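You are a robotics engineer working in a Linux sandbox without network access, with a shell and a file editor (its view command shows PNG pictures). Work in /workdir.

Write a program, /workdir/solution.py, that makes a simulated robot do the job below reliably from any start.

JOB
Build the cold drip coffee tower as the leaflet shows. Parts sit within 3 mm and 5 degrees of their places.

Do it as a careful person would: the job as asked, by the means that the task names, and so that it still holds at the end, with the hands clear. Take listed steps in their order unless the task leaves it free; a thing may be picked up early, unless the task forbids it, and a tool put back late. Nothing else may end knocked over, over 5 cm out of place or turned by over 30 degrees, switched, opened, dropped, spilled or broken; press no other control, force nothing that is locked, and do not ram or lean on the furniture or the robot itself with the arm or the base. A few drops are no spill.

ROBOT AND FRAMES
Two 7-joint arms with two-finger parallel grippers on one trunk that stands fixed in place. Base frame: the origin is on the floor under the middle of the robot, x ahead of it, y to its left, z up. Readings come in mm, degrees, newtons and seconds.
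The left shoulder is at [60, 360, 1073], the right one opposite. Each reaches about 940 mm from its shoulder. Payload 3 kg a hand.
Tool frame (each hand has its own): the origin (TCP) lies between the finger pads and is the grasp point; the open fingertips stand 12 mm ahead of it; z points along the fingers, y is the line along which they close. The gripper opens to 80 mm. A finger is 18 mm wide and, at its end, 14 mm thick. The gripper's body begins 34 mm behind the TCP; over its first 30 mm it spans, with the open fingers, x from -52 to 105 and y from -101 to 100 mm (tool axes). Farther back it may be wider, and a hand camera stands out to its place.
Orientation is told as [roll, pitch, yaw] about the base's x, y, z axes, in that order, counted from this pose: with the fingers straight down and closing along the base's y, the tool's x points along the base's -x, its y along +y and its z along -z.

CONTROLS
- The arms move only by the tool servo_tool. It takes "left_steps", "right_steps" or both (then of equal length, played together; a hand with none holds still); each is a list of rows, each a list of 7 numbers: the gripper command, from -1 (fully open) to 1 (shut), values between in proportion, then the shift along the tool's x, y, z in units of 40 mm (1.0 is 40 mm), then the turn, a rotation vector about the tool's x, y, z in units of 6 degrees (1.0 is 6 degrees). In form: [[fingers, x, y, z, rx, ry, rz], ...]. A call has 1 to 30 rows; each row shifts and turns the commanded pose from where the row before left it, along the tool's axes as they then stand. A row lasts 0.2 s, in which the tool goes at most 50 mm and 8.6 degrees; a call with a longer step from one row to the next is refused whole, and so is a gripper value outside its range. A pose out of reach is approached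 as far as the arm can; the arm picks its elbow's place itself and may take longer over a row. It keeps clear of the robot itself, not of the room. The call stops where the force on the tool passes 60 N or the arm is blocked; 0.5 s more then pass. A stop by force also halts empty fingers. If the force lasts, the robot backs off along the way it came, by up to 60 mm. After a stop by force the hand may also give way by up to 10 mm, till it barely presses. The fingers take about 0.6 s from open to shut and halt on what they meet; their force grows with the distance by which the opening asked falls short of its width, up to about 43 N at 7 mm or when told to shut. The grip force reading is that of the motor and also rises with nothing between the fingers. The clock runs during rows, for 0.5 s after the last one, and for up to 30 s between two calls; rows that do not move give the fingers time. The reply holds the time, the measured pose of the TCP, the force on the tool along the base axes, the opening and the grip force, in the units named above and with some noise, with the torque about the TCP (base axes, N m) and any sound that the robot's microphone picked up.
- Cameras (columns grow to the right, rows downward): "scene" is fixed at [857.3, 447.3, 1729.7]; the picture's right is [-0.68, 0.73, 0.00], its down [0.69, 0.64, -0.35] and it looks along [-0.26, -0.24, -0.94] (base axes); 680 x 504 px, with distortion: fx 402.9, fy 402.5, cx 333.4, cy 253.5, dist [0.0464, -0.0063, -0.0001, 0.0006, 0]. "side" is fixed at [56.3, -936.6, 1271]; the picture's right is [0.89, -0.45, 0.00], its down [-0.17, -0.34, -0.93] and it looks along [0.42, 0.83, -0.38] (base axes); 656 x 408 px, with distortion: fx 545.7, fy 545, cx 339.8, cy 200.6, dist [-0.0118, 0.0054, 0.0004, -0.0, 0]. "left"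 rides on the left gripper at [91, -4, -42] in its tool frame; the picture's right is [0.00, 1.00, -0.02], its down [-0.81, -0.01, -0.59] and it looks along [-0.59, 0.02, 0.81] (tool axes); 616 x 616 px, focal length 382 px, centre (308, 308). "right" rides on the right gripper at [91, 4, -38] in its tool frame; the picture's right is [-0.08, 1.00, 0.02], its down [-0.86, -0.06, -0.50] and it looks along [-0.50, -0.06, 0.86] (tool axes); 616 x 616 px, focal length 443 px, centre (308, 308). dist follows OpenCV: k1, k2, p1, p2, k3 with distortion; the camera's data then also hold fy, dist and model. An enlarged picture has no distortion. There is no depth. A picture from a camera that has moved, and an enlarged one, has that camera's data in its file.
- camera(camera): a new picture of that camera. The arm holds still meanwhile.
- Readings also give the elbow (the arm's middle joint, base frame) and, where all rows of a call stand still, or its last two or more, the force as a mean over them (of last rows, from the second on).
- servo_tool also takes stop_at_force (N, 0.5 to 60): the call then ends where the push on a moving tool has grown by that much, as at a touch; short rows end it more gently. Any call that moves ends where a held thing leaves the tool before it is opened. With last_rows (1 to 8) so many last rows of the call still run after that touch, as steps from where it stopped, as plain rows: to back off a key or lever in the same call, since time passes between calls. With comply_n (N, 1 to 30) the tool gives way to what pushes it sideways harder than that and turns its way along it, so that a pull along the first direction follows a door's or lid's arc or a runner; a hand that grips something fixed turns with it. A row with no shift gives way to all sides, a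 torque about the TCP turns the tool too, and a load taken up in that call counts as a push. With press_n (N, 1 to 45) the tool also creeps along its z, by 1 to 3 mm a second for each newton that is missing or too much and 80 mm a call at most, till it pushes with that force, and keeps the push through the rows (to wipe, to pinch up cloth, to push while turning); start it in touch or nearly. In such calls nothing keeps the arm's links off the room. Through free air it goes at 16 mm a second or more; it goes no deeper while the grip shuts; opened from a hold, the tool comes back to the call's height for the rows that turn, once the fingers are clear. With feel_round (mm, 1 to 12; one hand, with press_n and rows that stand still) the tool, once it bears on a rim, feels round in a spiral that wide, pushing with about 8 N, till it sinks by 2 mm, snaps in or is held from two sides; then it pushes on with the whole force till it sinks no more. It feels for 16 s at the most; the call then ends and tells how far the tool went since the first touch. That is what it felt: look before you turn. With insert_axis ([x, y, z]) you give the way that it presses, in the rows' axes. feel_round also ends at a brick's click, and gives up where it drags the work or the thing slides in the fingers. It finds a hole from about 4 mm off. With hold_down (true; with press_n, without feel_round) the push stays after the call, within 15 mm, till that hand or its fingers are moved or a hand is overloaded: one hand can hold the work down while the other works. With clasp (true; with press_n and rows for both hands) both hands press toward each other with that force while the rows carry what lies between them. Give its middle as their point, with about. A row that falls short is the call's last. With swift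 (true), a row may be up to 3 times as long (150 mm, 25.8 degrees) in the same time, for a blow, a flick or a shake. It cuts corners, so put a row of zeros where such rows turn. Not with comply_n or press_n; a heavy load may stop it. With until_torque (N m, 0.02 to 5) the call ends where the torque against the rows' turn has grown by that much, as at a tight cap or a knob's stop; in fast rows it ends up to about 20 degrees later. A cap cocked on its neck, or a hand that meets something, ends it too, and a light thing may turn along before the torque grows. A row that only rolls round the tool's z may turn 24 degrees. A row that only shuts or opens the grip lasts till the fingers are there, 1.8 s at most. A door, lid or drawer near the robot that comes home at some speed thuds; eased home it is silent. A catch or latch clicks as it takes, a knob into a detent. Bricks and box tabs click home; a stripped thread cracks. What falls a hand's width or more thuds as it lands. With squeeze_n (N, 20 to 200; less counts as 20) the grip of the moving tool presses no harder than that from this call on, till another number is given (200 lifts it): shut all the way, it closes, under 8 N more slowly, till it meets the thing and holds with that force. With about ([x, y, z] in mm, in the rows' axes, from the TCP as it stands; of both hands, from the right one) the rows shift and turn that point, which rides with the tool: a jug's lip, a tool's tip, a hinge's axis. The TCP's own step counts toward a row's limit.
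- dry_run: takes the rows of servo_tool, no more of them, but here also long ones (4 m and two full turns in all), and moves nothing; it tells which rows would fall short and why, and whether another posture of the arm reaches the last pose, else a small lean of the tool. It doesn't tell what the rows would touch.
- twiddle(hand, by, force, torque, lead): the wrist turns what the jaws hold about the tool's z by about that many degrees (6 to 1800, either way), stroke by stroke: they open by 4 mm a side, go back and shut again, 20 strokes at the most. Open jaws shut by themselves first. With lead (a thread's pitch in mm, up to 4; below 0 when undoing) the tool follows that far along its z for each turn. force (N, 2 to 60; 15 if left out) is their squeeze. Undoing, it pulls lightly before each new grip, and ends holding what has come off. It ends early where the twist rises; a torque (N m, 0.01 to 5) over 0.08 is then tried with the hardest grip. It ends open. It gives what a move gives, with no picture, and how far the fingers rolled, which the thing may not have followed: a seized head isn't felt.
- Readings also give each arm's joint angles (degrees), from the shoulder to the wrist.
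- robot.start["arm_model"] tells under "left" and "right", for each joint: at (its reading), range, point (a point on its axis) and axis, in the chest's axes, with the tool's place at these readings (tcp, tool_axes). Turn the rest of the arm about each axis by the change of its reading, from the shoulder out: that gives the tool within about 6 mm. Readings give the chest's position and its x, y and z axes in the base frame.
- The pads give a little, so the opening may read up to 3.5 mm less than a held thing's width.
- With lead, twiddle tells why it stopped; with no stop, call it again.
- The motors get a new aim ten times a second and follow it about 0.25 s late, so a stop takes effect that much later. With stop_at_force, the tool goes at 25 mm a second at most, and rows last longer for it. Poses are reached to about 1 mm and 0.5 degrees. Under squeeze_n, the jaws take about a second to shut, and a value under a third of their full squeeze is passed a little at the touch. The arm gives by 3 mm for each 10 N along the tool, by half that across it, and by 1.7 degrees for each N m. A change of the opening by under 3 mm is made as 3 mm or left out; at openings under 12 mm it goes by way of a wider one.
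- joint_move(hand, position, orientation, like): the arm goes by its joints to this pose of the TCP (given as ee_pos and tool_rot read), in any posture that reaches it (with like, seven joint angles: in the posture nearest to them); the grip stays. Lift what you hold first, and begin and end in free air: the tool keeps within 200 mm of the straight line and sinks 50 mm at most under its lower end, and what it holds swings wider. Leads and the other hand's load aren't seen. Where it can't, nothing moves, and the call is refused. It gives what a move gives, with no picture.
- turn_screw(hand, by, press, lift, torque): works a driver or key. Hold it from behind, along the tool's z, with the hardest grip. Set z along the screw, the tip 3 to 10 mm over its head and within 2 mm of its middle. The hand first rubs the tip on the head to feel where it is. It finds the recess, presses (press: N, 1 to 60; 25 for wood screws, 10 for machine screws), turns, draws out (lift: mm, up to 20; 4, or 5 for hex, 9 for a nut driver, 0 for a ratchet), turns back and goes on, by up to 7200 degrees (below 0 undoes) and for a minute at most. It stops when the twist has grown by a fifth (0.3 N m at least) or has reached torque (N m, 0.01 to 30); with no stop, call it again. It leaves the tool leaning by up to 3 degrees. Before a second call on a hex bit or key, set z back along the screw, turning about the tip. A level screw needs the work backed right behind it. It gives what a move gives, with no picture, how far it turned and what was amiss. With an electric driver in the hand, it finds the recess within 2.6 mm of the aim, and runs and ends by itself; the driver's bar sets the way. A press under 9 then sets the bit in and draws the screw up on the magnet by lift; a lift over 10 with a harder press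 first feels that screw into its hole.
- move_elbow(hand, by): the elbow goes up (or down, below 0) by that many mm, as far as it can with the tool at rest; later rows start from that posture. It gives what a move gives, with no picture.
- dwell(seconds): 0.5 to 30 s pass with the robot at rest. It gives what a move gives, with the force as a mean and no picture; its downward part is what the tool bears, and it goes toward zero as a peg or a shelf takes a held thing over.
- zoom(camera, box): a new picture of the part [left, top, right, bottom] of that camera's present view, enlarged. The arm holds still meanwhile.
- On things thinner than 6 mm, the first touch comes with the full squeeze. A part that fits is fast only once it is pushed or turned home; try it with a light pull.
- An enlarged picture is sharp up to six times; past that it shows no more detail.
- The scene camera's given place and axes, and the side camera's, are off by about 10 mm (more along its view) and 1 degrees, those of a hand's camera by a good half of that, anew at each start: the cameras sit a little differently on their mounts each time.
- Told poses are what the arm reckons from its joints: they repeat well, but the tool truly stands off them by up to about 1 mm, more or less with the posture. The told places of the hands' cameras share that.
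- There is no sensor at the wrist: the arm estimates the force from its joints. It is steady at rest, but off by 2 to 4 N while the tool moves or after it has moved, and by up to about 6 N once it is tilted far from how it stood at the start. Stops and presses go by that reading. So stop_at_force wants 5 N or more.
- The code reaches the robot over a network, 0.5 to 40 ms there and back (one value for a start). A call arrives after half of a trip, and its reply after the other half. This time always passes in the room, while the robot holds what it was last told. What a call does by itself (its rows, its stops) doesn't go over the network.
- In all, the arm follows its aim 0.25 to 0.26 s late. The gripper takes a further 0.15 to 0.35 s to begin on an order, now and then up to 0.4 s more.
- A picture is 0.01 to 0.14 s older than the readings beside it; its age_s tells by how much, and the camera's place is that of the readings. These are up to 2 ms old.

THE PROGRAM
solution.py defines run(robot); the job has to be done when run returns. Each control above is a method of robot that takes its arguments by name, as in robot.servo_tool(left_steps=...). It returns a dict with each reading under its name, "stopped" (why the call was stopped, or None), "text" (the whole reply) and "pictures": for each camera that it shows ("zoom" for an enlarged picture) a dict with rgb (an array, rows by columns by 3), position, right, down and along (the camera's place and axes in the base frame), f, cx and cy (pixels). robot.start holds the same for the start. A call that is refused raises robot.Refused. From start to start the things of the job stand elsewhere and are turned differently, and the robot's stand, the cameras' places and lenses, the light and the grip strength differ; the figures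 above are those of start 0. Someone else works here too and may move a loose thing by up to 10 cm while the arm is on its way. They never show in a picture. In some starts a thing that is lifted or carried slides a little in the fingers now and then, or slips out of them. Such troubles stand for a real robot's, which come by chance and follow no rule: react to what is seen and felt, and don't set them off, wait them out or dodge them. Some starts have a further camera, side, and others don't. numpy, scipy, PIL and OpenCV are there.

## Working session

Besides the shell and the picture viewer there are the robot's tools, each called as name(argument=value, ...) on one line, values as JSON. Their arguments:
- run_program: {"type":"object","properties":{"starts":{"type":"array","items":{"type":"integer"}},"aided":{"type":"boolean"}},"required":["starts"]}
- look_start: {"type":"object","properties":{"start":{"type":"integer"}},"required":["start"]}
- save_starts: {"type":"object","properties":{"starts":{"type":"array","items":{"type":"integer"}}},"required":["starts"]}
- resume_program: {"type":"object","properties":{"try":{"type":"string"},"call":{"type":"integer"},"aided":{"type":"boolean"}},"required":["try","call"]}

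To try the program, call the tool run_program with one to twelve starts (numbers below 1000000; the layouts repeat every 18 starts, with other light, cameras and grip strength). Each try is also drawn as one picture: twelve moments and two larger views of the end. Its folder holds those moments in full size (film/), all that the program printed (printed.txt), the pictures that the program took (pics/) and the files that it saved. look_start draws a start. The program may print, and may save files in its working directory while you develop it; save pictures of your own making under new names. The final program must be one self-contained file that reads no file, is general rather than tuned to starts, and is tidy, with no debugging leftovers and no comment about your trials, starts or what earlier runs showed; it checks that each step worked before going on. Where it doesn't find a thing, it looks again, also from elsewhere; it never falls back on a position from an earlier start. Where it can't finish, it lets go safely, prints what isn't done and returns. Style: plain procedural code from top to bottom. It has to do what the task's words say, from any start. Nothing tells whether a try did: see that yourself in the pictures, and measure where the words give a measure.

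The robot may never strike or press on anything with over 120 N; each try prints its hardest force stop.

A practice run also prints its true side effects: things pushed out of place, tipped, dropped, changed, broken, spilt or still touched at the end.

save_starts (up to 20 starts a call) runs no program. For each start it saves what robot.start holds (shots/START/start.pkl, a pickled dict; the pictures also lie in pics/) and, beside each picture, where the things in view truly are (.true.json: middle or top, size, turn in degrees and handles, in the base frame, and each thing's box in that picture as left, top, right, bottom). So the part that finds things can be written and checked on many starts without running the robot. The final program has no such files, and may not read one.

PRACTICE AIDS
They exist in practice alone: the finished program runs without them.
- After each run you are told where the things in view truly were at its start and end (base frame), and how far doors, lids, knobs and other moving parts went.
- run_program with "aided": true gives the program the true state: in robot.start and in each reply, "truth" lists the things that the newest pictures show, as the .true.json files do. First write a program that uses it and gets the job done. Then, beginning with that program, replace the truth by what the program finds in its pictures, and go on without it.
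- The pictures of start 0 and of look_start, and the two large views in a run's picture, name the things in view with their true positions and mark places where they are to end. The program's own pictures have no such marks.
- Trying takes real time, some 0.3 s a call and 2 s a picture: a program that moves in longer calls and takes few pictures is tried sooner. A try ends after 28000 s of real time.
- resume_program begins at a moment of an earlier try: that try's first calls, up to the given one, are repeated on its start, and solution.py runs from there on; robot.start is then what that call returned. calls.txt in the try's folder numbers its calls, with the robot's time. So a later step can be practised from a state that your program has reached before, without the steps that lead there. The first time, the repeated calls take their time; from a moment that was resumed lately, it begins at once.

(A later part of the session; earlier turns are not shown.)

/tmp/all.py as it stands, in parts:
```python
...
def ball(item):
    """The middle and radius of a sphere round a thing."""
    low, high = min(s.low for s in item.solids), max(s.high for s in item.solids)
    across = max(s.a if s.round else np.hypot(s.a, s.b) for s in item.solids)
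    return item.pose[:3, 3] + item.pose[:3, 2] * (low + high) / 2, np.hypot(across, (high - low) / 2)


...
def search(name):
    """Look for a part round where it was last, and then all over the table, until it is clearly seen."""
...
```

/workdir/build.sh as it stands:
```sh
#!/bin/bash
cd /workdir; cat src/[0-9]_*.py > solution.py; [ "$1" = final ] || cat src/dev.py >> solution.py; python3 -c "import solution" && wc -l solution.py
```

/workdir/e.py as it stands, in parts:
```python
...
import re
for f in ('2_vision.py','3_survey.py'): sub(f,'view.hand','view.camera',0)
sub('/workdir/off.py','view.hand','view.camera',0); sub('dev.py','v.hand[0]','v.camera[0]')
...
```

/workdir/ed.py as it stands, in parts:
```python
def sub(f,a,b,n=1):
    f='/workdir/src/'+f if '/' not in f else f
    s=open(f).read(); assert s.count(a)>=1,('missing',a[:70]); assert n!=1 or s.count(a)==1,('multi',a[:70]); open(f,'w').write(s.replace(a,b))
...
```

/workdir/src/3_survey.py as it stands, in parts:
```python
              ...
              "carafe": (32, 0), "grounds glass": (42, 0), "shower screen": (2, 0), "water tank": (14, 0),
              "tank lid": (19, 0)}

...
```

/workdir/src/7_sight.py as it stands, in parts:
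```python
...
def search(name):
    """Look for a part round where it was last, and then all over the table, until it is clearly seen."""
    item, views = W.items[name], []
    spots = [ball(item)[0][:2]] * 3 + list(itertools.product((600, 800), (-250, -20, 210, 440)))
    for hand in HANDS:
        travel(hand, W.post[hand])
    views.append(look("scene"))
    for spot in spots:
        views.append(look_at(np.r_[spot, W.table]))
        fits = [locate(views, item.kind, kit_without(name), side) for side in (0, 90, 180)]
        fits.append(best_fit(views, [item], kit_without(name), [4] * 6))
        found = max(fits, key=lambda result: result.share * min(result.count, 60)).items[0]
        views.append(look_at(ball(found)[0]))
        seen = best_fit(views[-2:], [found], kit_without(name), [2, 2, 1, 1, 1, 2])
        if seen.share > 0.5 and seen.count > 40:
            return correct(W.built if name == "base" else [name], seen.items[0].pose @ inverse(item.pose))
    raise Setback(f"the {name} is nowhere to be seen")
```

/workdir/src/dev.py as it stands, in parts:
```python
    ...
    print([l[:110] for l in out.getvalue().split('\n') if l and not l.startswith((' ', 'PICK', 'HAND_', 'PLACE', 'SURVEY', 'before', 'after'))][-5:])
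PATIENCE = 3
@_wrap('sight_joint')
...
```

run_program(starts=[0,2,3,5], aided=true)

```text
start 0: the program ran to its end; ended at 108 s after 64 calls; force stops 0; side effects: none; picture: runs/014_start0/film.png
truly, at the start (base frame, mm): tower base middle [718.0, 95.0, 704.0], turned -94.0 degrees; tower upright middle [663.0, 351.0, 696.0], turned -3.0 degrees; tower upright middle [621.0, 432.0, 696.0], turned -7.0 degrees; pale shelf middle [896.0, 431.0, 697.0], turned -3.0 degrees; dark shelf middle [564.0, 81.0, 697.0], turned -92.0 degrees; glass carafe middle [639.0, 223.0, 731.0], turned 110.0 degrees; grounds glass middle [550.0, -39.0, 720.0], turned -7.0 degrees; shower screen middle [815.0, -113.0, 704.0], turned -76.0 degrees; water tank middle [576.0, -165.0, 732.0], turned -131.0 degrees; drip valve middle [787.0, -39.0, 755.0], turned 66.0 degrees; tank lid middle [653.0, -63.0, 700.0], turned -168.0 degrees; knock rod middle [608.0, -353.0, 724.0], turned -83.0 degrees; knock box middle [745.0, -355.0, 755.0], turned -112.0 degrees; valve holder middle [787.0, -39.0, 704.0], turned -72.0 degrees; leaflet middle [949.0, 150.0, 825.0], turned -88.0 degrees; door lever middle [327.0, 640.0, 982.0], turned to -0.0 degrees (shut 0.0, open 40.0)
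truly, at the end (base frame, mm): tower base middle [718.0, 95.0, 704.0], turned -94.0 degrees; tower upright middle [603.0, 330.0, 696.0], turned -2.0 degrees; tower upright middle [621.0, 432.0, 696.0], turned -7.0 degrees; pale shelf middle [896.0, 431.0, 697.0], turned -3.0 degrees; dark shelf middle [564.0, 81.0, 697.0], turned -92.0 degrees; glass carafe middle [639.0, 223.0, 731.0], turned 110.0 degrees; grounds glass middle [550.0, -39.0, 720.0], turned -7.0 degrees; shower screen middle [815.0, -113.0, 704.0], turned -76.0 degrees; water tank middle [576.0, -165.0, 732.0], turned -131.0 degrees; drip valve middle [787.0, -39.0, 755.0], turned 66.0 degrees; tank lid middle [653.0, -63.0, 700.0], turned -168.0 degrees; door lever middle [327.0, 640.0, 982.0], turned to -0.0 degrees (shut 0.0, open 40.0); leaflet middle [949.0, 150.0, 825.0], turned -88.0 degrees
truly, parts that move: door lever turns from 0 (shut) to 40 (open) degrees: -0 at the start, -0 to -0 on the way, -0 at the end
['Setback: the first upright is not where it was', 'CRASH Traceback (most recent call last):', "KeyError: 'upright'"]

start 2: the program ran to its end; ended at 694 s after 533 calls; force stops 0; side effects: none; picture: runs/014_start2/film.png
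truly, at the start (base frame, mm): tower base middle [730.0, 76.0, 777.0], turned 113.0 degrees; tower upright middle [659.0, 332.0, 770.0], turned 1.0 degrees; tower upright middle [684.0, 437.0, 770.0], turned -27.0 degrees; pale shelf middle [573.0, 119.0, 770.0], turned -65.0 degrees; dark shelf middle [850.0, 241.0, 770.0], turned -71.0 degrees; glass carafe middle [669.0, -111.0, 806.0], turned -56.0 degrees; grounds glass middle [621.0, -220.0, 794.0], turned -92.0 degrees; shower screen middle [579.0, -97.0, 777.0], turned -108.0 degrees; water tank middle [889.0, -262.0, 807.0], turned -174.0 degrees; drip valve middle [848.0, -39.0, 830.0], turned 133.0 degrees; tank lid middle [733.0, -203.0, 773.0], turned -78.0 degrees; knock rod middle [666.0, -491.0, 779.0], turned -126.0 degrees; door lever middle [374.0, 618.0, 1058.0], turned to -0.0 degrees (shut 0.0, open 40.0); valve holder middle [848.0, -39.0, 777.0], turned -60.0 degrees; knock box middle [834.0, -460.0, 811.0], turned -61.0 degrees; tumbler middle [899.0, 466.0, 811.0], turned 62.0 degrees
truly, at the end (base frame, mm): tower base middle [730.0, 79.0, 777.0], turned 113.0 degrees; tower upright middle [755.0, 19.0, 884.0], turned -67.0 degrees; tower upright middle [704.0, 138.0, 884.0], turned -67.0 degrees; pale shelf middle [729.0, 78.0, 890.0], turned -67.0 degrees; dark shelf middle [730.0, 79.0, 984.0], turned -67.0 degrees; glass carafe middle [730.0, 79.0, 828.0], turned -22.0 degrees; grounds glass middle [730.0, 78.0, 916.0], turned -84.0 degrees; shower screen middle [730.0, 78.0, 940.0], turned -68.0 degrees; water tank middle [731.0, 79.0, 1023.0], turned -136.0 degrees; drip valve middle [731.0, 79.0, 1035.0], turned 124.0 degrees; tank lid middle [732.0, 79.0, 1069.0], turned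 -10.0 degrees; door lever middle [374.0, 618.0, 1058.0], turned to -0.0 degrees (shut 0.0, open 40.0)
truly, parts that move: door lever turns from 0 (shut) to 40 (open) degrees: -0 at the start, -0 to -0 on the way, -0 at the end; door turns from 0 (shut) to 100 (open) degrees: 0 at the start, 0 to 0 on the way, 0 at the end
[]

start 3: the program ran to its end; ended at 736 s after 531 calls; force stops 0; side effects: none; picture: runs/014_start3/film.png
truly, at the start (base frame, mm): tower base middle [799.0, -36.0, 769.0], turned -95.0 degrees; tower upright middle [616.0, 67.0, 759.0], turned -95.0 degrees; tower upright middle [812.0, 342.0, 759.0], turned -36.0 degrees; pale shelf middle [771.0, 227.0, 761.0], turned -1.0 degrees; dark shelf middle [809.0, 125.0, 761.0], turned 12.0 degrees; glass carafe middle [659.0, -108.0, 801.0], turned 80.0 degrees; grounds glass middle [605.0, -267.0, 788.0], turned -149.0 degrees; shower screen middle [704.0, -339.0, 769.0], turned 76.0 degrees; water tank middle [684.0, -198.0, 802.0], turned -170.0 degrees; drip valve middle [810.0, -192.0, 829.0], turned 164.0 degrees; tank lid middle [873.0, -365.0, 764.0], turned -42.0 degrees; knock rod middle [641.0, -617.0, 811.0], turned -113.0 degrees; door lever middle [403.0, 582.0, 1100.0], turned to -0.0 degrees (shut 0.0, open 40.0); valve holder middle [810.0, -192.0, 769.0], turned -93.0 degrees; knock box middle [849.0, -556.0, 844.0], turned -65.0 degrees
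truly, at the end (base frame, mm): tower base middle [799.0, -36.0, 769.0], turned -95.0 degrees; tower upright middle [804.0, 26.0, 890.0], turned -95.0 degrees; tower upright middle [794.0, -97.0, 890.0], turned 85.0 degrees; pale shelf middle [799.0, -36.0, 897.0], turned 85.0 degrees; dark shelf middle [799.0, -35.0, 1005.0], turned -95.0 degrees; glass carafe middle [798.0, -35.0, 827.0], turned 120.0 degrees; grounds glass middle [799.0, -36.0, 926.0], turned -153.0 degrees; shower screen middle [799.0, -35.0, 954.0], turned 42.0 degrees; water tank middle [800.0, -35.0, 1048.0], turned 170.0 degrees; drip valve middle [800.0, -35.0, 1062.0], turned 148.0 degrees; tank lid middle [800.0, -36.0, 1100.0], turned -2.0 degrees; door lever middle [403.0, 582.0, 1100.0], turned to -0.0 degrees (shut 0.0, open 40.0)
truly, parts that move: door lever turns from 0 (shut) to 40 (open) degrees: -0 at the start, -0 to -0 on the way, -0 at the end; door turns from 0 (shut) to 100 (open) degrees: 0 at the start, 0 to 0 on the way, 0 at the end
solution.py:1673: UserWarning: Gimbal lock detected. Setting third angle to zero since it is not possible to uniquely determine all angles.
  g = globals()[name]; globals()[name] = lambda *a, **k: f(g, *a, **k)
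['Setback: the dark shelf is not where it was']

start 5: the program ran to its end; ended at 673 s after 487 calls; force stops 0; side effects: none; picture: runs/014_start5/film.png
truly, at the start (base frame, mm): tower base middle [804.0, 32.0, 770.0], turned 172.0 degrees; tower upright middle [696.0, 262.0, 761.0], turned -6.0 degrees; tower upright middle [684.0, 370.0, 761.0], turned -21.0 degrees; pale shelf middle [595.0, 37.0, 762.0], turned -90.0 degrees; dark shelf middle [799.0, 165.0, 762.0], turned -177.0 degrees; glass carafe middle [635.0, -130.0, 804.0], turned -136.0 degrees; grounds glass middle [736.0, -156.0, 790.0], turned -89.0 degrees; shower screen middle [594.0, -268.0, 770.0], turned 104.0 degrees; water tank middle [817.0, -210.0, 805.0], turned 63.0 degrees; drip valve middle [832.0, -122.0, 833.0], turned -146.0 degrees; tank lid middle [747.0, -305.0, 765.0], turned 142.0 degrees; valve holder middle [832.0, -122.0, 770.0], turned -91.0 degrees; door lever middle [349.0, 619.0, 1097.0], turned to -0.0 degrees (shut 0.0, open 40.0); knock rod middle [685.0, -546.0, 809.0], turned -122.0 degrees
truly, at the end (base frame, mm): tower base middle [804.0, 32.0, 770.0], turned 172.0 degrees; tower upright middle [740.0, 41.0, 896.0], turned -8.0 degrees; tower upright middle [867.0, 23.0, 896.0], turned -8.0 degrees; pale shelf middle [804.0, 33.0, 903.0], turned -8.0 degrees; dark shelf middle [804.0, 32.0, 1014.0], turned 171.0 degrees; glass carafe middle [804.0, 33.0, 831.0], turned -159.0 degrees; grounds glass middle [803.0, 32.0, 933.0], turned -52.0 degrees; shower screen middle [805.0, 32.0, 962.0], turned 126.0 degrees; water tank middle [803.0, 33.0, 1059.0], turned 69.0 degrees; drip valve middle [803.0, 33.0, 1073.0], turned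 -167.0 degrees; tank lid middle [803.0, 33.0, 1113.0], turned -107.0 degrees; door lever middle [349.0, 619.0, 1097.0], turned to -0.0 degrees (shut 0.0, open 40.0)
truly, parts that move: door lever turns from 0 (shut) to 40 (open) degrees: -0 at the start, -0 to -0 on the way, -0 at the end; door turns from 0 (shut) to 100 (open) degrees: 0 at the start, 0 to 0 on the way, 0 at the end
[]
```

```bash
cd /workdir && cp -r src /tmp/src_b && grep -v "swing\|fit#" runs/014_start2/dev.txt | cut -c1-170 | head -230
```

```text
SURVEY table 764.0 wide 1.114 tall 0.979 {'base': [731.0, 76.0], 'first up': [685.0, 437.0], 'second u': [660.0, 332.0], 'pale she': [573.0, 119.0], 'dark she': [851.0, 2
PICK first upright l[8,0,93 t75 ^ w66]1.3 t 83.0 state 0 call 44
   glide l 94.6 pick [ -7.5  -0.5 -53.1] left [ 0.2  0.1 -0.1] 0.1 dF [ 0.5 -0.3  2.1] w 75.0 
   glide l 98.0 pick [ -2.2   0.  -26.2] left [-0.3 -0.1 -1.4] 0.3 dF [-0.2 -0.6  0.1] w 75.0 
   grip first upright 66.8 66.4 50.0 True
   glide l 102.8 pick [ 0.  0. 50.] left [ 0.6 -0.5  0.8] 0.0 dF [-0.1 -0.2 -4.3] w 66.4 
PLACE first upright l[8,0,93 t75 ^ w66]1.1 t 102.8 state 1 call 54
   joint [77.7 -0.7 72. ] -> [75.1 -0.1 72.3] lean 0.4
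   glide l 116.3 line_up [ 29.8 -69.6 -49.3] left [ 0.4 -0.4  0.6] 0.2 dF [0.6 0.  0.9] w 66.4 
   joint [ 0.2  0.3 22.4] -> [ 0.   0.3 22.9] lean 0.2
   glide l 120.2 enter [  0.   0. -12.] left [ 0.3  0.5 -9.1] 0.2 dF [-3.5 -0.3  3.2] w 66.4 HIT
   glide l 120.9 enter [0.3 0.5 2.9] left [-0.7 -1.6  0.6] 0.1 dF [ 3.1 -0.4 -3.7] w 66.4 
   joint [ 1.4 -0.9 22.3] -> [ 1.  -0.9 22.2] lean 0.2
   glide l 129.2 enter [  0.   0. -12.] left [ 0.8  0.5 -8.9] 0.3 dF [-1.3  0.2 -0.1] w 66.4 HIT
   glide l 130.1 enter [0.8 0.5 3.1] left [ 0.2 -0.8  0.5] 0.4 dF [ 0.7 -0.2 -1.4] w 66.4 
   joint [ 0.3 -0.  22.3] -> [ 0.4  0.1 22.5] lean 0.1
   glide l 138.0 enter [  0.   0. -12.] left [  0.2  -0.4 -10.2] 0.3 dF [1.6 0.2 2. ] w 66.4 HIT
   glide l 138.7 enter [ 0.2 -0.4  1.8] left [ 0.2 -0.4  0.1] 0.3 dF [ 0.4 -0.7 -3.1] w 66.4 
   joint [ 0.6 -0.5 23.1] -> [ 0.4 -0.3 22.9] lean 0.4
   glide l 146.8 enter [  0.   0. -12.] left [ 0.4  0.3 -8.8] 0.1 dF [-0.7 -0.9 -0.3] w 66.4 HIT
   glide l 147.7 enter [0.4 0.3 3.2] left [-0.6 -0.8 -0. ] 0.5 dF [-0.9 -0.6 -0.1] w 66.4 
   joint [ 1.8  0.5 23. ] -> [ 0.2  0.6 23.1] lean 0.2
   glide l 155.4 enter [  0.   0. -12.] left [-0.2  0.  -9.6] 0.1 dF [-0.5  0.1  2.1] w 66.4 HIT
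   glide l 156.1 enter [-0.2  0.   2.4] left [-0.1  0.1  0.6] 0.0 dF [-0.8  0.5 -2.2] w 66.4 
   joint [-1.  -0.8 23. ] -> [-0.6 -0.7 22.7] lean 0.2
   glide l 162.6 enter [  0.   0. -12.] left [ -0.4  -0.1 -10.3] 0.1 dF [-1.3  0.   1.1] w 66.4 HIT
   glide l 163.3 enter [-0.4 -0.1  1.7] left [0.1 0.1 0.8] 0.1 dF [ 0.   0.8 -1. ] w 66.4 
   joint [ 1.5 -0.5 22.1] -> [ 1.2 -0.5 22.2] lean 0.0
   glide l 173.9 enter [  0.   0. -12.] left [-0.   0.1 -0.1] 0.0 dF [-0.9 -0.5  0.8] w 66.4 
   glide l 175.0 insert [ 0.   0.  -7.6] left [-0.3  0.3  0.3] 0.1 dF [ 0.4 -0.6  0.8] w 66.4 
   glide l 177.8 insert [ -0.3   0.3 -10.7] left [-0.4 -0.6 -8.6] 0.5 dF [ 0.6  0.2 -0.2] w 66.4 HIT
   joint [0.  1.4 0.7] -> [-0.4  0.9  0.6] lean 0.2
  before release first upright off [-0.2  0.6  0.6] ang 0.2 ('TRUE err', array([-0. , -0. ,  1.3]), 'tilt', 0, 'foot 7.1')
   glide l 183.3 let_go [-30.3  70.9  31.3] left [ 0.1 -0.4  0.7] 0.1 dF [ 0.2 -1.7 -0.6] w 72.2 
   joint [-0.4  0.9  0.6] -> [-0.3  0.9  0.6] lean 0.2
  after release first upright off [-0.5  0.5  0.6] ang 0.2 ('TRUE err', array([ 0.3, -0.5,  0.8]), 'tilt', 0, 'foot 7.1')
PICK second upright l[9,0,94 t60 v w66]1.1 t 183.3 state 2 call 139
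   glide l 193.5 pick [-12.5   6.1 -49.8] left [-1. -0.  1.] 0.2 dF [0.6 0.  1.5] w 75.3 
   glide l 196.7 pick [ -4.4   1.6 -24.5] left [ 1.2 -1.  -0.2] 0.3 dF [ 0.7  1.  -0.4] w 75.3 
   grip second upright 66.8 66.4 49.8 True
   glide l 201.5 pick [ 0.  0. 50.] left [-0.9  0.1  0.5] 0.0 dF [-0.6 -0.3 -3.6] w 66.4 
PLACE second upright l[9,0,94 t60 v w66]0.9 t 201.5 state 3 call 149
   joint [69.9  0.  91.1] -> [68.9  1.2 91.6] lean 0.6
   glide l 212.2 line_up [ 27.5 -63.2 -68.6] left [-0.7  0.5 -0.9] 0.3 dF [-0.9  1.   1.1] w 66.4 
   joint [-1.1 -0.6 23.9] -> [-1.6 -0.9 24.2] lean 0.2
   glide l 222.7 enter [  0.   0. -12.] left [ 0.1 -0.6 -1.1] 0.3 dF [ 1.  -0.7  1.5] w 66.4 
   glide l 224.0 insert [ 0.   0.  -9.2] left [ 0.1 -0.1  0.6] 0.1 dF [-0.8 -0.2  0.7] w 66.4 
   glide l 226.7 insert [  0.1  -0.1 -10.4] left [-0.1 -0.2 -7.8] 0.2 dF [1.  0.3 1.6] w 66.4 HIT
   joint [ 0.6 -0.3 -0.2] -> [-0.3  0.5  0.8] lean 0.2
  before release second upright off [0.  0.4 0.8] ang 0.2 ('TRUE err', array([ 0.6, -0.5,  0.9]), 'tilt', 0, 'foot 7.1')
   glide l 232.6 let_go [-27.6  63.4  50.2] left [ 0.6  0.2 -0.5] 0.0 dF [ 0.  -0.7 -1.9] w 71.4 
   joint [-0.3  0.5  0.8] -> [0.1 0.4 0.5] lean 0.2
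  after release second upright off [0.3 0.2 0.5] ang 0.2 ('TRUE err', array([ 1.1, -0.7,  0.6]), 'tilt', 0, 'foot 7.1')
PICK carafe l[0,0,77 t0 - w52]0.5 t 232.6 state 4 call 177
   glide l 244.9 pick [ -1.3   0.6 -53.5] left [-0.3 -0.2  0.4] 0.1 dF [-0.1 -0.4 -1.5] w 60.3 
   glide l 248.2 pick [ -0.6  -0.3 -25.4] left [ 1.2 -0.4  0.7] 0.4 dF [0.6 0.4 0.1] w 60.3 
   grip carafe 52.3 52.8 50.6 True
   glide l 253.0 pick [ 0.  0. 50.] left [0.8 0.1 2.5] 0.1 dF [ 0.  -0.8 -5.3] w 52.8 
PLACE carafe l[0,0,77 t0 - w52]2.3 t 253.0 state 5 call 189
   joint [ -0.1  -0.3 116.3] -> [ -0.5  -0.4 115.6] lean 0.5
   glide l 263.7 line_up [  -1.3    0.3 -107.7] left [ 0.7 -0.9 -0.1] 0.3 dF [ 0.2 -1.3  1.6] w 52.6 
   joint [ 1.1 -0.1  8. ] -> [ 0.2 -0.   7.6] lean 0.5
   glide l 273.1 enter [  0.   0. -12.] left [-0.5 -0.2 -5.6] 0.3 dF [0.5 0.1 1.3] w 52.6 HIT
   glide l 275.0 insert [ 0.   0.  -9.3] left [-0.1  0.  -9.3] 0.0 dF [-0.3 -0.4 -0.8] w 52.6 HIT
   joint [-0.   0.2  1.3] -> [-0.2 -0.1  1.3] lean 0.1
  before release carafe off [-0.1 -0.   1.3] ang 0.1 ('TRUE err', array([ 1.2, -0.2,  1.6]), 'tilt', 1, 'foot 23.4')
   glide l 280.8 let_go [-0.9 -0.5 90. ] left [ 0.  -0.2  0.6] 0.1 dF [-1.7  1.  -1.2] w 57.7 
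   joint [-0.2 -0.1  1.3] -> [0.3 0.5 1. ] lean 0.9
  after release carafe off [ 0.4 -0.1  1. ] ang 0.9 ('TRUE err', array([0.2, 0.4, 2.2]), 'tilt', 0, 'foot 23.4')
PICK pale shelf r[39,0,15 t15 ^ w66]1.1 t 287.4 state 6 call 219
   glide r 299.2 pick [  2.3  -5.5 -53.5] left [-0.1 -0.1 -0.6] 0.1 dF [-0.2 -0.1 -0.3] w 75.0 
   glide r 302.6 pick [  0.9  -2.6 -26.4] left [-0.3 -0.2  0.1] 0.1 dF [-0.6  0.1  0.6] w 75.0 
   grip pale shelf 66.8 66.4 50.2 True
   glide r 307.4 pick [ 0.  0. 50.] left [0.  0.4 0.8] 0.1 dF [-1.1 -1.  -3.5] w 66.4 
HAND_OVER pale shelf l[-36,26,6 t90 - w13]0.6 t 307.4 state 7 call 230
   glide l 320.7 hand_over [  3.2 -23.3 -10.6] left [0.5 0.6 0.9] 0.4 dF [-1.1  0.6  1.1] w 25.8 
   glide l 323.6 hand_over [  2.9 -30.9 -14.1] left [-1.  -0.9 -0.2] 0.3 dF [ 0.9 -0.6  0.1] w 25.8 
   grip pale shelf 13.7 13.7 49.9 True
   glide r 329.7 let_go [  1.7 -25.4  54.3] left [ 0.1  0.3 -0.7] 0.1 dF [-0.2 -1.1  0.4] w 72.2 
PLACE pale shelf l[-36,26,6 t90 - w13]2.8 t 333.3 state 8 call 246
   joint [  0.   79.6 144.9] -> [ -1.3  79.3 144.3] lean 0.4
   glide l 345.6 line_up [ 72.6  32.3 -27.7] left [-0.4 -0.8 -1.2] 0.3 dF [ 0.4 -0.5  1.6] w 13.7 
   joint [  0.6  -0.8 118.2] -> [  0.4  -0.7 117.5] lean 0.2
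   glide l 356.0 enter [  0.   0. -12.] left [-0.4 -0.3  0.5] 0.1 dF [-0.2 -0.2  0.2] w 13.7 
   joint [  0.3  -0.3 105. ] -> [  0.6  -0.4 105.1] lean 0.5
   glide l 357.3 line_up [-0.2 -0.7 -7.9] left [ 0.3  0.1 -0. ] 0.3 dF [0.6 0.3 0.6] w 13.7 
   joint [ 0.   0.2 97.4] -> [ 0.   0.4 97.7] lean 0.3
   glide l 367.5 enter [  0.   0. -12.] left [-0.3 -0.6  1.6] 0.0 dF [-0.2 -1.2  0.4] w 13.7 
   glide l 373.6 insert [  0.    0.  -81.1] left [-0.   0.5  0.2] 0.0 dF [-0.8  0.8  0.2] w 13.7 
   glide l 377.1 insert [ -0.    0.5 -10.8] left [-0.2  0.7 -7.6] 0.1 dF [1.  0.2 0. ] w 13.7 HIT
   joint [-0.7 -0.3 -0.3] -> [-0.6 -0.1 -0.1] lean 0.2
  before release pale shelf off [-0.6 -0.1 -0.1] ang 0.3 ('TRUE err', array([ 0. , -0. ,  0.9]), 'tilt', 0, 'foot 122.1')
   glide l 382.8 let_go [-73.4 -31.7   9.4] left [-0.5 -0.2  0.3] 0.1 dF [-0.9  1.1 -1.2] w 18.8 
   joint [-0.6 -0.1 -0.1] -> [-0.5  0.2 -0.5] lean 0.0
  after release pale shelf off [-0.5  0.2 -0.5] ang 0.2 ('TRUE err', array([-0.2,  0.3,  0.7]), 'tilt', 0, 'foot 122.1')
PICK grounds glass l[0,0,53 t15 v w60]0.6 t 382.8 state 9 call 288
   glide l 394.8 pick [  3.4  -6.  -54. ] left [ 1.1 -0.5 -0.3] 0.2 dF [ 0.2 -0.8  0.6] w 67.9 
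   glide l 398.0 pick [  2.2  -2.5 -25.6] left [ 0.2 -0.5  0.7] 0.4 dF [ 1.5 -0.5  1.3] w 67.9 
   grip grounds glass 60.1 59.4 50.6 True
   glide l 402.8 pick [ 0.  0. 50.] left [-0.1  0.1 -0.2] 0.1 dF [ 0.5  1.1 -3.6] w 59.4 
PLACE grounds glass l[0,0,53 t15 v w60]2.0 t 402.8 state 10 call 299
   joint [ 20.4   5.3 120. ] -> [ 21.9   5.5 122.4] lean 0.3
   glide l 411.8 line_up [  13.4  -17.8 -107.7] left [-0.8 -0.3 -0.1] 0.4 dF [-2.   0.5  1.3] w 59.4 
   joint [ 0.2 -0.7 14.8] -> [ 0.  -0.7 14.8] lean 0.3
   glide l 421.9 enter [  0.   0. -12.] left [-0.4  0.3  0.8] 0.0 dF [ 1.1 -0.9  1.1] w 59.4 
   glide l 424.1 insert [ 0.   0.  -9.8] left [-0.4  0.2 -8.6] 0.1 dF [-1.   1.7  1.7] w 59.4 HIT
   joint [-1.6 -1.1  0.6] -> [-1.1 -1.   0.2] lean 0.3
  before release grounds glass off [-1.  -1.   0.2] ang 0.3 ('TRUE err', array([ 0.4, -0.7,  0.3]), 'tilt', 0, 'foot 124.1')
   glide l 429.7 let_go [-12.9  16.6  87.2] left [ 0.7  0.2 -0.8] 0.0 dF [ 1.1 -1.  -2.6] w 65.2 
   joint [-1.1 -1.   0.2] -> [-0.8 -1.2 -0.2] lean 0.7
  after release grounds glass off [-0.6 -0.9 -0.2] ang 0.7 ('TRUE err', array([ 0.3, -0.3, -0.2]), 'tilt', 0, 'foot 124.1')
PICK shower screen l[0,0,32 t15 v w7]0.4 t 429.7 state 11 call 325
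   glide l 440.0 pick [ -0.2  -7.2 -54. ] left [-0.3  0.9 -0. ] 0.2 dF [ 0.  -1.1  3.4] w 15.7 
   glide l 443.1 pick [ -0.1  -1.3 -25.7] left [-0.2 -0.8 -0.8] 0.2 dF [ 0.6 -1.4 -2. ] w 15.7 
   grip shower screen 7.8 7.4 50.1 True
   glide l 447.9 pick [ 0.  0. 50.] left [ 0.3 -0.1  1.1] 0.2 dF [ 0.3  0.7 -4.4] w 7.4 
PLACE shower screen l[0,0,32 t15 v w7]4.6 t 447.9 state 12 call 335
   joint [ 20.5   5.  128.5] -> [ 20.8   5.1 127. ] lean 0.2
   glide l 456.6 line_up [  12.8  -17.  -104.4] left [-0.5  0.4 -1.4] 0.2 dF [0.4 1.7 2.3] w 7.4 
   joint [-0.5 -0.3 24. ] -> [-0.3 -0.2 24.5] lean 0.0
   glide l 466.8 enter [  0.   0. -12.] left [-0.9  0.3  1.1] 0.0 dF [0.2 0.5 1.5] w 7.4 
   glide l 467.9 insert [ 0.   0.  -6.4] left [-0.   0.  -0.1] 0.4 dF [ 0.4 -0.1  0.8] w 7.4 
   glide l 470.7 insert [ -0.    0.  -11.1] left [-0.1  0.1 -8.2] 0.1 dF [-0.9 -0.4  0.9] w 7.4 HIT
   joint [-0.6 -0.8  0.2] -> [-0.7 -1.1  0.8] lean 1.0
  before release shower screen off [-0.9 -1.1  0.8] ang 1.0 ('TRUE err', array([ 0.8, -0.8,  1.1]), 'tilt', 0, 'foot 165.9')
   glide l 476.1 let_go [-12.8  16.5  87.2] left [ 0.1  0.9 -0.5] 0.1 dF [ 1.1  0.3 -3.4] w 13.4 
   joint [-0.7 -1.1  0.8] -> [-0.5 -0.5  0.6] lean 0.3
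  after release shower screen off [-0.5 -0.4  0.6] ang 0.3 ('TRUE err', array([ 0.8, -0.6,  0.6]), 'tilt', 0, 'foot 165.9')
PICK dark shelf l[0,0,15 t15 v w66]1.7 t 476.1 state 13 call 362
   glide l 485.4 pick [  1.4  -6.7 -54. ] left [ 0.2 -0.1 -0.3] 0.2 dF [ 0.5 -0.8  2. ] w 74.9 
   glide l 488.8 pick [  1.1  -1.8 -26.3] left [0.1 1.1 0.6] 0.3 dF [-0.4 -2.  -0.8] w 74.9 
   grip dark shelf 66.8 66.4 50.2 True
   glide l 493.6 pick [ 0.  0. 50.] left [0.5 0.3 0.3] 0.0 dF [-0.8  0.8 -0.7] w 66.4 
PLACE dark shelf l[0,0,15 t15 v w66]0.4 t 493.6 state 14 call 372
   joint [ 20.7  -0.6 128.6] -> [ 20.   -2.7 128. ] lean 0.3
   glide l 502.5 line_up [   5.4  -19.5 -105.4] left [ 0.7 -1.3  1.4] 0.3 dF [ 0.5 -0.9  1.3] w 66.4 
   joint [ 1.4  0.1 21.2] -> [ 0.9 -0.4 20.4] lean 0.3
   glide l 512.8 enter [  0.   0. -12.] left [-0.6  0.4 -0.4] 0.1 dF [ 0.2 -0.2  0.8] w 66.4 
   glide l 513.9 insert [ 0.   0.  -7.4] left [0.4 0.8 0.4] 0.0 dF [1.3 1.9 0.3] w 66.4 
   glide l 517.4 insert [  0.4   0.8 -10.6] left [-0.  -0.6 -6.5] 0.1 dF [-0.5 -0.9 -0.5] w 66.4 HIT
   joint [-0.1 -0.6 -1.5] -> [-0.7  0.3 -0.4] lean 0.1
  before release dark shelf off [-0.7  0.2 -0.4] ang 0.2 ('TRUE err', array([0.2, 0.1, 1. ]), 'tilt', 0, 'foot 218.8')
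   glide l 523.5 let_go [-8.3 19.  87.3] left [-0.2  0.4 -0.2] 0.1 dF [ 0.4 -2.  -1.1] w 72.2 
   joint [-0.7  0.3 -0.4] -> [-0.5 -0.4 -0.7] lean 0.3
  after release dark shelf off [-0.5 -0.4 -0.7] ang 0.3 ('TRUE err', array([0.1, 0.5, 0.6]), 'tilt', 0, 'foot 218.8')
PICK water tank r[-1,0,76 t30 v w69]0.6 t 528.1 state 15 call 401
   glide r 539.1 pick [ 11.7   7.6 -51. ] left [-0.3 -0.4  0.7] 0.2 dF [0.5 1.  1.1] w 77.3 
   glide r 543.3 pick [  3.1   1.6 -24.1] left [ 0.  -0.5 -0.3] 0.2 dF [ 0.9 -0.4 -1.7] w 77.3 
   grip water tank 69.1 69.2 49.9 True
   glide r 548.1 pick [ 0.  0. 50.] left [-0.   0.1 -0.1] 0.0 dF [ 0.6  0.  -0.4] w 69.2 
PLACE water tank r[-1,0,76 t30 v w69]0.3 t 548.1 state 16 call 412
   joint [-27.6  28.2 113.4] -> [-27.9  29.1 113.4] lean 0.5
   glide r 557.3 line_up [ 16.   36.5 -98.6] left [-0.7  0.5  0.5] 0.3 dF [-0.7  1.9  0.7] w 69.2 
   joint [-0.5 -0.6 14.3] -> [-0.3 -0.4 14.2] lean 0.1
   glide r 567.5 enter [  0.   0. -12.] left [-0.3 -0.4 -1.4] 0.0 dF [-0.3  1.6  2.3] w 69.2 
   glide r 568.2 insert [ 0.   0.  -1.2] left [-0.2  0.2  0.4] 0.0 dF [ 1.2 -0.3 -0.2] w 69.2 
   glide r 571.1 insert [ -0.2   0.2 -10.6] left [ 0.1 -0.1 -8.7] 0.3 dF [0.3 0.2 1.6] w 69.2 HIT
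   joint [ 0.4 -0.4  0.7] -> [ 0.4 -0.3  0.7] lean 0.0
  before release water tank off [ 0.4 -0.3  0.7] ang 0.0 ('TRUE err', array([0.8, 0.1, 1.4]), 'tilt', 0, 'foot 219.8')
   glide r 576.9 let_go [-14.8 -37.5  79.1] left [0.5 0.3 0.5] 0.1 dF [ 0.7  0.8 -2.2] w 74.2 
   joint [ 0.4 -0.3  0.7] -> [ 0.2 -0.5  0.3] lean 0.1
  after release water tank off [ 0.2 -0.5  0.3] ang 0.1 ('TRUE err', array([0.7, 0.2, 1. ]), 'tilt', 0, 'foot 220.8')
PICK drip valve r[-2,0,117 t45 v w13]1.0 t 576.9 state 17 call 439
   glide r 585.9 pick [  4.9  21.3 -46.8] left [0.1 0.3 0.2] 0.2 dF [-1.  -0.2 -0.6] w 21.4 
   glide r 589.0 pick [  1.9   6.5 -23.5] left [ 0.1 -0.2  0.2] 0.2 dF [ 0.1 -0.9 -0.7] w 21.4 
   grip drip valve 13.4 12.7 50.6 True
   glide r 593.8 pick [ 0.  0. 50.] left [ 0.4 -0.4  0.1] 0.1 dF [ 1.   1.2 -1.7] w 13.2 
PLACE drip valve r[-2,0,117 t45 v w13]1.0 t 593.8 state 18 call 449
   joint [-39.8  40.  183.1] -> [-39.4  40.1 183.8] lean 1.9
   glide r 602.7 line_up [ 22.6  55.7 -86.8] left [ 0.6  0.5 -0.5] 0.2 dF [-0.2  0.6  0.2] w 13.2 
   joint [-0.1  1.1 97.4] -> [ 0.5  1.  96.9] lean 0.6
   glide r 609.3 enter [  0.   0. -12.] left [-0.9 -1.4  0.7] 0.1 dF [-1.1 -0.2  0. ] w 13.2 
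   joint [ 0.8 -0.9 84.2] -> [ 0.5 -0.9 84.2] lean 0.2
   glide r 613.0 line_up [ -0.6  -1.2 -65.6] left [-0.4 -0.4 -0.1] 0.2 dF [-0.5  0.6  0.8] w 13.2 
   joint [-0.2 -0.4 18.7] -> [-0.2 -0.2 17.9] lean 0.3
   glide r 623.5 enter [  0.   0. -12.] left [-1.3 -1.1  0.3] 0.0 dF [-1.5 -0.9  0.5] w 13.2 
   glide r 624.2 insert [ 0.   0.  -2.8] left [-0.  -0.  -0.2] 0.0 dF [ 0.9 -0.5 -0.3] w 13.2 
   glide r 627.5 insert [ -0.   -0.  -11.2] left [-0.   0.1 -7.6] 0.1 dF [0.1 0.5 1.4] w 13.2 HIT
   joint [ 0.3 -1.5 -0.4] -> [ 0.1 -0.6 -0.7] lean 0.1
  before release drip valve off [ 0.1 -0.5 -0.7] ang 0.1 ('TRUE err', array([ 0.7,  0.2, -0.3]), 'tilt', 0, 'foot 212.7')
   glide r 633.4 let_go [-20.4 -50.4  68.6] left [ 0.  -0.7  0.1] 0.1 dF [ 1.   1.6 -0.8] w 18.1 
   joint [ 0.1 -0.6 -0.7] -> [ 0.4 -0.3  0.5] lean 0.2
  after release drip valve off [ 0.3 -0.5  0.5] ang 0.2 ('TRUE err', array([0.1, 0.2, 0.7]), 'tilt', 0, 'foot 212.7')
PICK tank lid r[1,0,22 t30 ^ w69]0.5 t 633.4 state 19 call 485
   glide r 643.5 pick [  6.4 -11.7 -50.5] left [-1.1  0.5 -0.5] 0.4 dF [-0.5 -0.5  1.5] w 77.1 
   glide r 646.7 pick [  0.6  -3.  -25.2] left [ 0.7 -0.3  0. ] 0.4 dF [-0.1 -1.2 -1.5] w 77.1 
   grip tank lid 69.1 67.9 49.9 True
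   glide r 651.5 pick [ 0.  0. 50.] left [0.4 0.1 1.1] 0.0 dF [ 1.7  1.8 -2.6] w 67.9 
PLACE tank lid r[1,0,22 t30 ^ w69]1.8 t 651.5 state 20 call 495
   joint [ 10.2  39.2 139.3] -> [  9.9  38.9 139.9] lean 0.5
   glide r 661.1 line_up [ 39.8   6.1 -98.8] left [ 0.4 -0.2  0.1] 0.4 dF [-1.9  0.4  0. ] w 67.9 
   joint [ 0.2  0.3 41.1] -> [ 0.3  0.7 41. ] lean 0.4
   glide r 667.8 enter [  0.   0. -12.] left [-0.5 -0.2 -1. ] 0.1 dF [0.8 0.5 1.6] w 67.9 
   joint [-0.2 -0.6 30.5] -> [-0.2 -0.6 30.4] lean 0.1
   glide r 669.8 line_up [ -0.6  -0.1 -20.5] left [-0.1 -0.6  0.3] 0.4 dF [-0.8  0.  -1.7] w 67.9 
   joint [ 0.5 -0.3  9.6] -> [ 0.4 -0.4  9.9] lean 0.3
   glide r 680.2 enter [  0.   0. -12.] left [-0.3 -0.5 -2.8] 0.2 dF [ 0.8 -0.7  4.7] w 67.9 
   glide r 682.7 insert [ 0.   0.  -9.2] left [ 0.2 -0.4 -9.2] 0.2 dF [-0.3  0.  -2.3] w 67.9 HIT
   joint [ 0.2 -0.8  1.2] -> [ 0.5 -0.7  0.8] lean 0.4
  before release tank lid off [ 0.5 -0.7  0.8] ang 0.4 ('TRUE err', array([-0. , -0.3,  1.2]), 'tilt', 0, 'foot 301.2')
   glide r 688.4 let_go [-38.7  -6.1  79.7] left [ 0.2 -0.3  0.7] 0.0 dF [-0.7  0.1 -2.8] w 73.9 
   joint [ 0.5 -0.7  0.8] -> [ 0.  -1.3  0.3] lean 0.1
  after release tank lid off [ 0.  -1.3  0.3] ang 0.1 ('TRUE err', array([-0.1,  0.2,  0.6]), 'tilt', 0, 'foot 301.2')
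```

View /workdir/runs/014_start2/film.png

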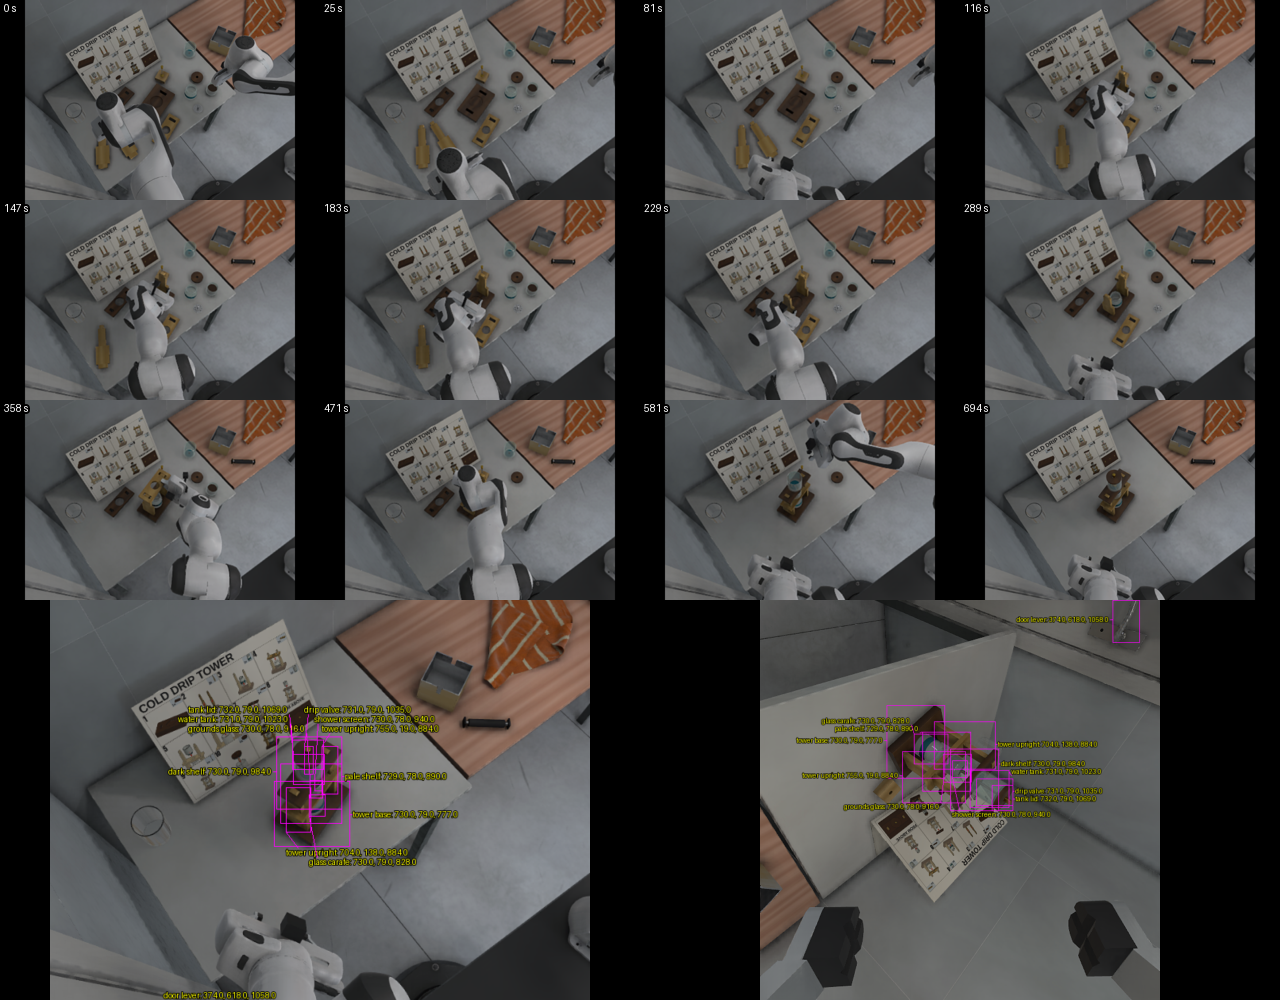

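```bash
cd /workdir && cat > sm.py <<'E'
"python3 sm.py 014 [starts] : compact summary of dev.txt"
import sys,glob,re
run=sys.argv[1]
ds=sorted(glob.glob(f'runs/{run}_start*'),key=lambda d:int(d.split('start')[1]))
for d in ds:
    s=d.split('start')[1]
    if sys.argv[2:] and s not in sys.argv[2:]: continue
    try: L=open(d+'/dev.txt').read().split('\n')
    except FileNotFoundError: print(d,'no dev.txt'); continue
    out=[];hits=0;cur=None
    for l in L:
        if l.startswith('SURVEY'): out.append(l[7:l.index('{')])
        elif l.startswith(('PICK','HAND_OVER','PLACE','LAY')):
            m=re.match(r'(\S+) (.*?) ([lr])\[.*\](\S+) t',l)
            nm=''.join(w[:3] for w in m[2].split())
            if nm!=cur: out.append('| '+nm); cur=nm
            out.append({'PICK':'','HAND_OVER':'>','PLACE':'=','LAY_DOWN':'_'}[m[1]]+m[3]+m[4]); hits=0
        elif 'enter [' in l and l.endswith('HIT'): hits+=1
        elif 'after release' in l:
            f=re.search(r"'foot (\S+)'",l)
            if hits: out.append('x%d'%hits)
        elif l.startswith('   !'): out.append('<'+l[5:110]+'>')
        elif 'REFUSED' in l: out.append('REF')
        elif l and not l.startswith(' '): out.append('\n    **'+l[:120])
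    print(s,' '.join(out))
E
python3 sm.py 014; grep -h "after release" runs/014_start[35]/dev.txt | cut -c17-150; tail -40 runs/014_start0/dev.txt | cut -c1-200
```

```text
0 table 691.5 wide 0.914 tall 0.930  | firupr l1.7 
    **Setback: the first upright is not where it was 
    **CRASH Traceback (most recent call last): 
    **KeyError: 'upright'
2 table 764.0 wide 1.114 tall 0.979  | firupr l1.3 =l1.1 x6 | secupr l1.1 =l0.9 | car l0.5 =l2.3 x1 | palshe r1.1 >l0.6 =l2.8 | grogla l0.6 =l2.0 | shoscr l0.4 =l4.6 | darshe l1.7 =l0.4 | wattan r0.6 =r0.3 | drival r1.0 =r1.0 | tanlid r0.5 =r1.8
3 table 753.1 wide 1.059 tall 1.116  | firupr l0.5 >r1.0 =r0.9 | secupr l0.9 =l1.1 | car r0.8 =r3.1 x1 | palshe l1.0 >r0.3 =r2.4 | grogla r0.7 =r4.6 | shoscr r0.6 =r4.8 | darshe l3.6 
    **Setback: the dark shelf is not where it was l2.0 =l2.4 | wattan r0.5 =r0.3 | drival r0.5 =r0.8 | tanlid r0.9 =r1.8
5 table 754.8 wide 1.099 tall 1.152  | firupr l1.2 =l2.2 | secupr l1.4 =l1.8 | car l1.9 =l3.4 x1 | palshe r1.1 >l0.4 =l2.1 | grogla r1.5 =r3.6 | shoscr l0.9 =l4.8 | darshe l2.2 =l1.8 | wattan r0.5 =r0.4 | drival r0.6 =r1.0 | tanlid r0.7 =r2.1
first upright off [-0.1  0.3 -0.1] ang 0.5 ('TRUE err', array([-0.5, -0.6,  0.9]), 'tilt', 0, 'foot 7.2')
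second upright off [ 0.8  0.3 -0.2] ang 0.2 ('TRUE err', array([-0.1, -2.1,  0.5]), 'tilt', 0, 'foot 7.2')
carafe off [ 3.2 -0.8 -1.5] ang 1.0 ('TRUE err', array([ 2. , -0.6,  0.7]), 'tilt', 0, 'foot 23.3')
pale shelf off [-0.2  0.6  0.1] ang 0.5 ('TRUE err', array([0.6, 0.2, 1.2]), 'tilt', 0, 'foot 121.8')
grounds glass off [ 0.1 -0.2 -0.5] ang 0.3 ('TRUE err', array([0.8, 0.5, 0. ]), 'tilt', 0, 'foot 124.5')
shower screen off [ 1.3 -0.1  0.5] ang 0.6 ('TRUE err', array([1. , 0.3, 0.5]), 'tilt', 0, 'foot 166.5')
dark shelf off [ 0.3 -0.6 -0.4] ang 0.5 ('TRUE err', array([ 0.1, -1. , -0.3]), 'tilt', 0, 'foot 218.5')
water tank off [ 0.5 -0.1  0.1] ang 0.5 ('TRUE err', array([ 0.8, -0.2,  0.8]), 'tilt', 0, 'foot 220.3')
drip valve off [-0.2 -0.6  0.6] ang 0.5 ('TRUE err', array([ 0.4, -0.9, -0.2]), 'tilt', 0, 'foot 212.2')
tank lid off [-0.2 -0.3 -0.1] ang 1.0 ('TRUE err', array([ 0.4, -0.1,  0.8]), 'tilt', 0, 'foot 301.7')
first upright off [-0.4 -0.   0.1] ang 0.5 ('TRUE err', array([ 0.1, -0.7, -0.1]), 'tilt', 0, 'foot 6.9')
second upright off [0.9 0.3 0.2] ang 0.6 ('TRUE err', array([-0.2,  0.1,  0.3]), 'tilt', 0, 'foot 6.9')
carafe off [-0.7 -0.3  1.6] ang 0.9 ('TRUE err', array([-0.4, -0.2,  0.8]), 'tilt', 0, 'foot 23.4')
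pale shelf off [ 0.6 -0.6  0.1] ang 0.4 ('TRUE err', array([-0.3, -0.3, -0.4]), 'tilt', 0, 'foot 122.0')
grounds glass off [0.3 0.8 0.2] ang 0.5 ('TRUE err', array([-0.7,  0.9,  0.3]), 'tilt', 0, 'foot 123.7')
shower screen off [-2.2  0.6  0.3] ang 1.2 ('TRUE err', array([ 0.4, -0.5, -0.3]), 'tilt', 0, 'foot 166.1')
dark shelf off [-0.1 -0.1 -0.6] ang 0.5 ('TRUE err', array([-0.3,  0.2, -0.8]), 'tilt', 0, 'foot 218.0')
water tank off [ 0.6 -0.   0.5] ang 0.5 ('TRUE err', array([-0.3,  0.2, -0.3]), 'tilt', 0, 'foot 219.8')
drip valve off [ 0.2 -0.3  0.4] ang 0.3 ('TRUE err', array([-0.2,  0.8,  0.3]), 'tilt', 0, 'foot 212.0')
tank lid off [-0.1 -0.5  0.4] ang 0.4 ('TRUE err', array([-0.1,  0.3, -0.4]), 'tilt', 0, 'foot 301.1')
   swing l 91.8 [699. 351. 782.] [ 3. 58. -3. 70.  1. 83. -2.] dq 0 w 38.9 
   fit#4 upright ['l13'] sh 0.93 n 303 [ 0.8 -0.3  0.7  0.  -0.   0. ]
   glide l 95.6 pick [-12.5  -0.9 -49. ] left [ 0.7 -0.2 -0.4] 0.2 dF [-0.3  0.5 -0.3] w 38.9 
   fit#5 upright ['l14'] sh 0.00 n 315 [0. 0. 0. 0. 0. 0.]
   fit#6 upright ['l14'] sh 0.16 n 284 [ -0.3 -10.2   0.   -0.    0.    0.9]
   fit#7 upright ['l14'] sh 0.16 n 285 [-0. -0.  0. -0. -0. -0.]
   fit#8 upright ['l14'] sh 0.34 n 309 [ -6.8 -22.3  -0.5  -0.    0.    0.6]
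   fit#9 upright ['l14'] sh 0.33 n 310 [ 0.1 -0.  -0.2 -0.   0.   0. ]
   glide l 98.3 pick [13.3  0.7 48.6] left [-1.  -0.7  0.3] 0.0 dF [-0.3 -1.6 -1.8] w 38.9 
Setback: the first upright is not where it was
   swing l 100.1 [ 654.  385. 1006.] [  0.  21.  -5.  98.   8.  77. -18.] dq 2 w 38.9 
   swing l 101.8 [ 524.  400. 1142.] [ -2. -16.  -8. 126.  15.  72. -33.] dq 0 w 38.9 
   swing l 103.6 [ 385.  379. 1167.] [ -5. -53. -11. 154.  23.  66. -49.] dq 1 w 38.9 
   fit#10 base ['l15', 'r16', 's17'] sh 0.64 n 1115 [ 0.   1.1  0.  -0.   0.  -0.1]
   swing l 105.6 [ 520.  405. 1099.] [ -0. -18.  -9. 134.  12.  61. -44.] dq 2 w 38.9 
   swing l 107.3 [632. 395. 934.] [  3.  18.  -7. 114.   3.  56. -40.] dq 3 w 38.9 
CRASH Traceback (most recent call last):
  File "solution.py", line 1744, in _
    try: g(_Robot(robot))
         ~^^^^^^^^^^^^^^^
  File "solution.py", line 1660, in run
    build()
    ~~~~~^^
  File "solution.py", line 1634, in build
    take_stock(name)
    ~~~~~~~~~~^^^^^^
  File "solution.py", line 1624, in take_stock
    search(name)
    ~~~~~~^^^^^^
  File "solution.py", line 1450, in search
    fits = [locate(views, item.kind, kit_without(name), side) for side in (0, 90, 180)]
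            ~~~~~~^^^^^^^^^^^^^^^^^^^^^^^^^^^^^^^^^^^^^^^^^^^
  File "solution.py", line 652, in locate
    fits = [fit(views, [item], others, spread) for item in candidates(views, kind, others, side)]
                                                           ~~~~~~~~~~^^^^^^^^^^^^^^^^^^^^^^^^^^^
  File "solution.py", line 622, in candidates
    height, period = (2 * (ball(item)[0][2] - W.table), 360) if side else PLAN_VIEWS[kind]
                                                                          ~~~~~~~~~~^^^^^^
KeyError: 'upright'
```

```bash
cd /workdir && python3 - <<'E'
from ed import *
sub('7_sight.py',"for side in (0, 90, 180)]","for side in sides]")
sub('7_sight.py',"""    spots = [ball(item)[0][:2]] * 3""","""    sides = (0, 90, 180) if item.solids[0].round else (90 * (item.kind == "upright"),)
    spots = [ball(item)[0][:2]] * 3""")
sub('3_survey.py','''"tank lid": (19, 0)}''','''"drip valve": (26, 0), "tank lid": (19, 0)}''')
sub('dev.py','PATIENCE = 3','PATIENCE = 4')
E
./build.sh
```

```text
1755 solution.py
```

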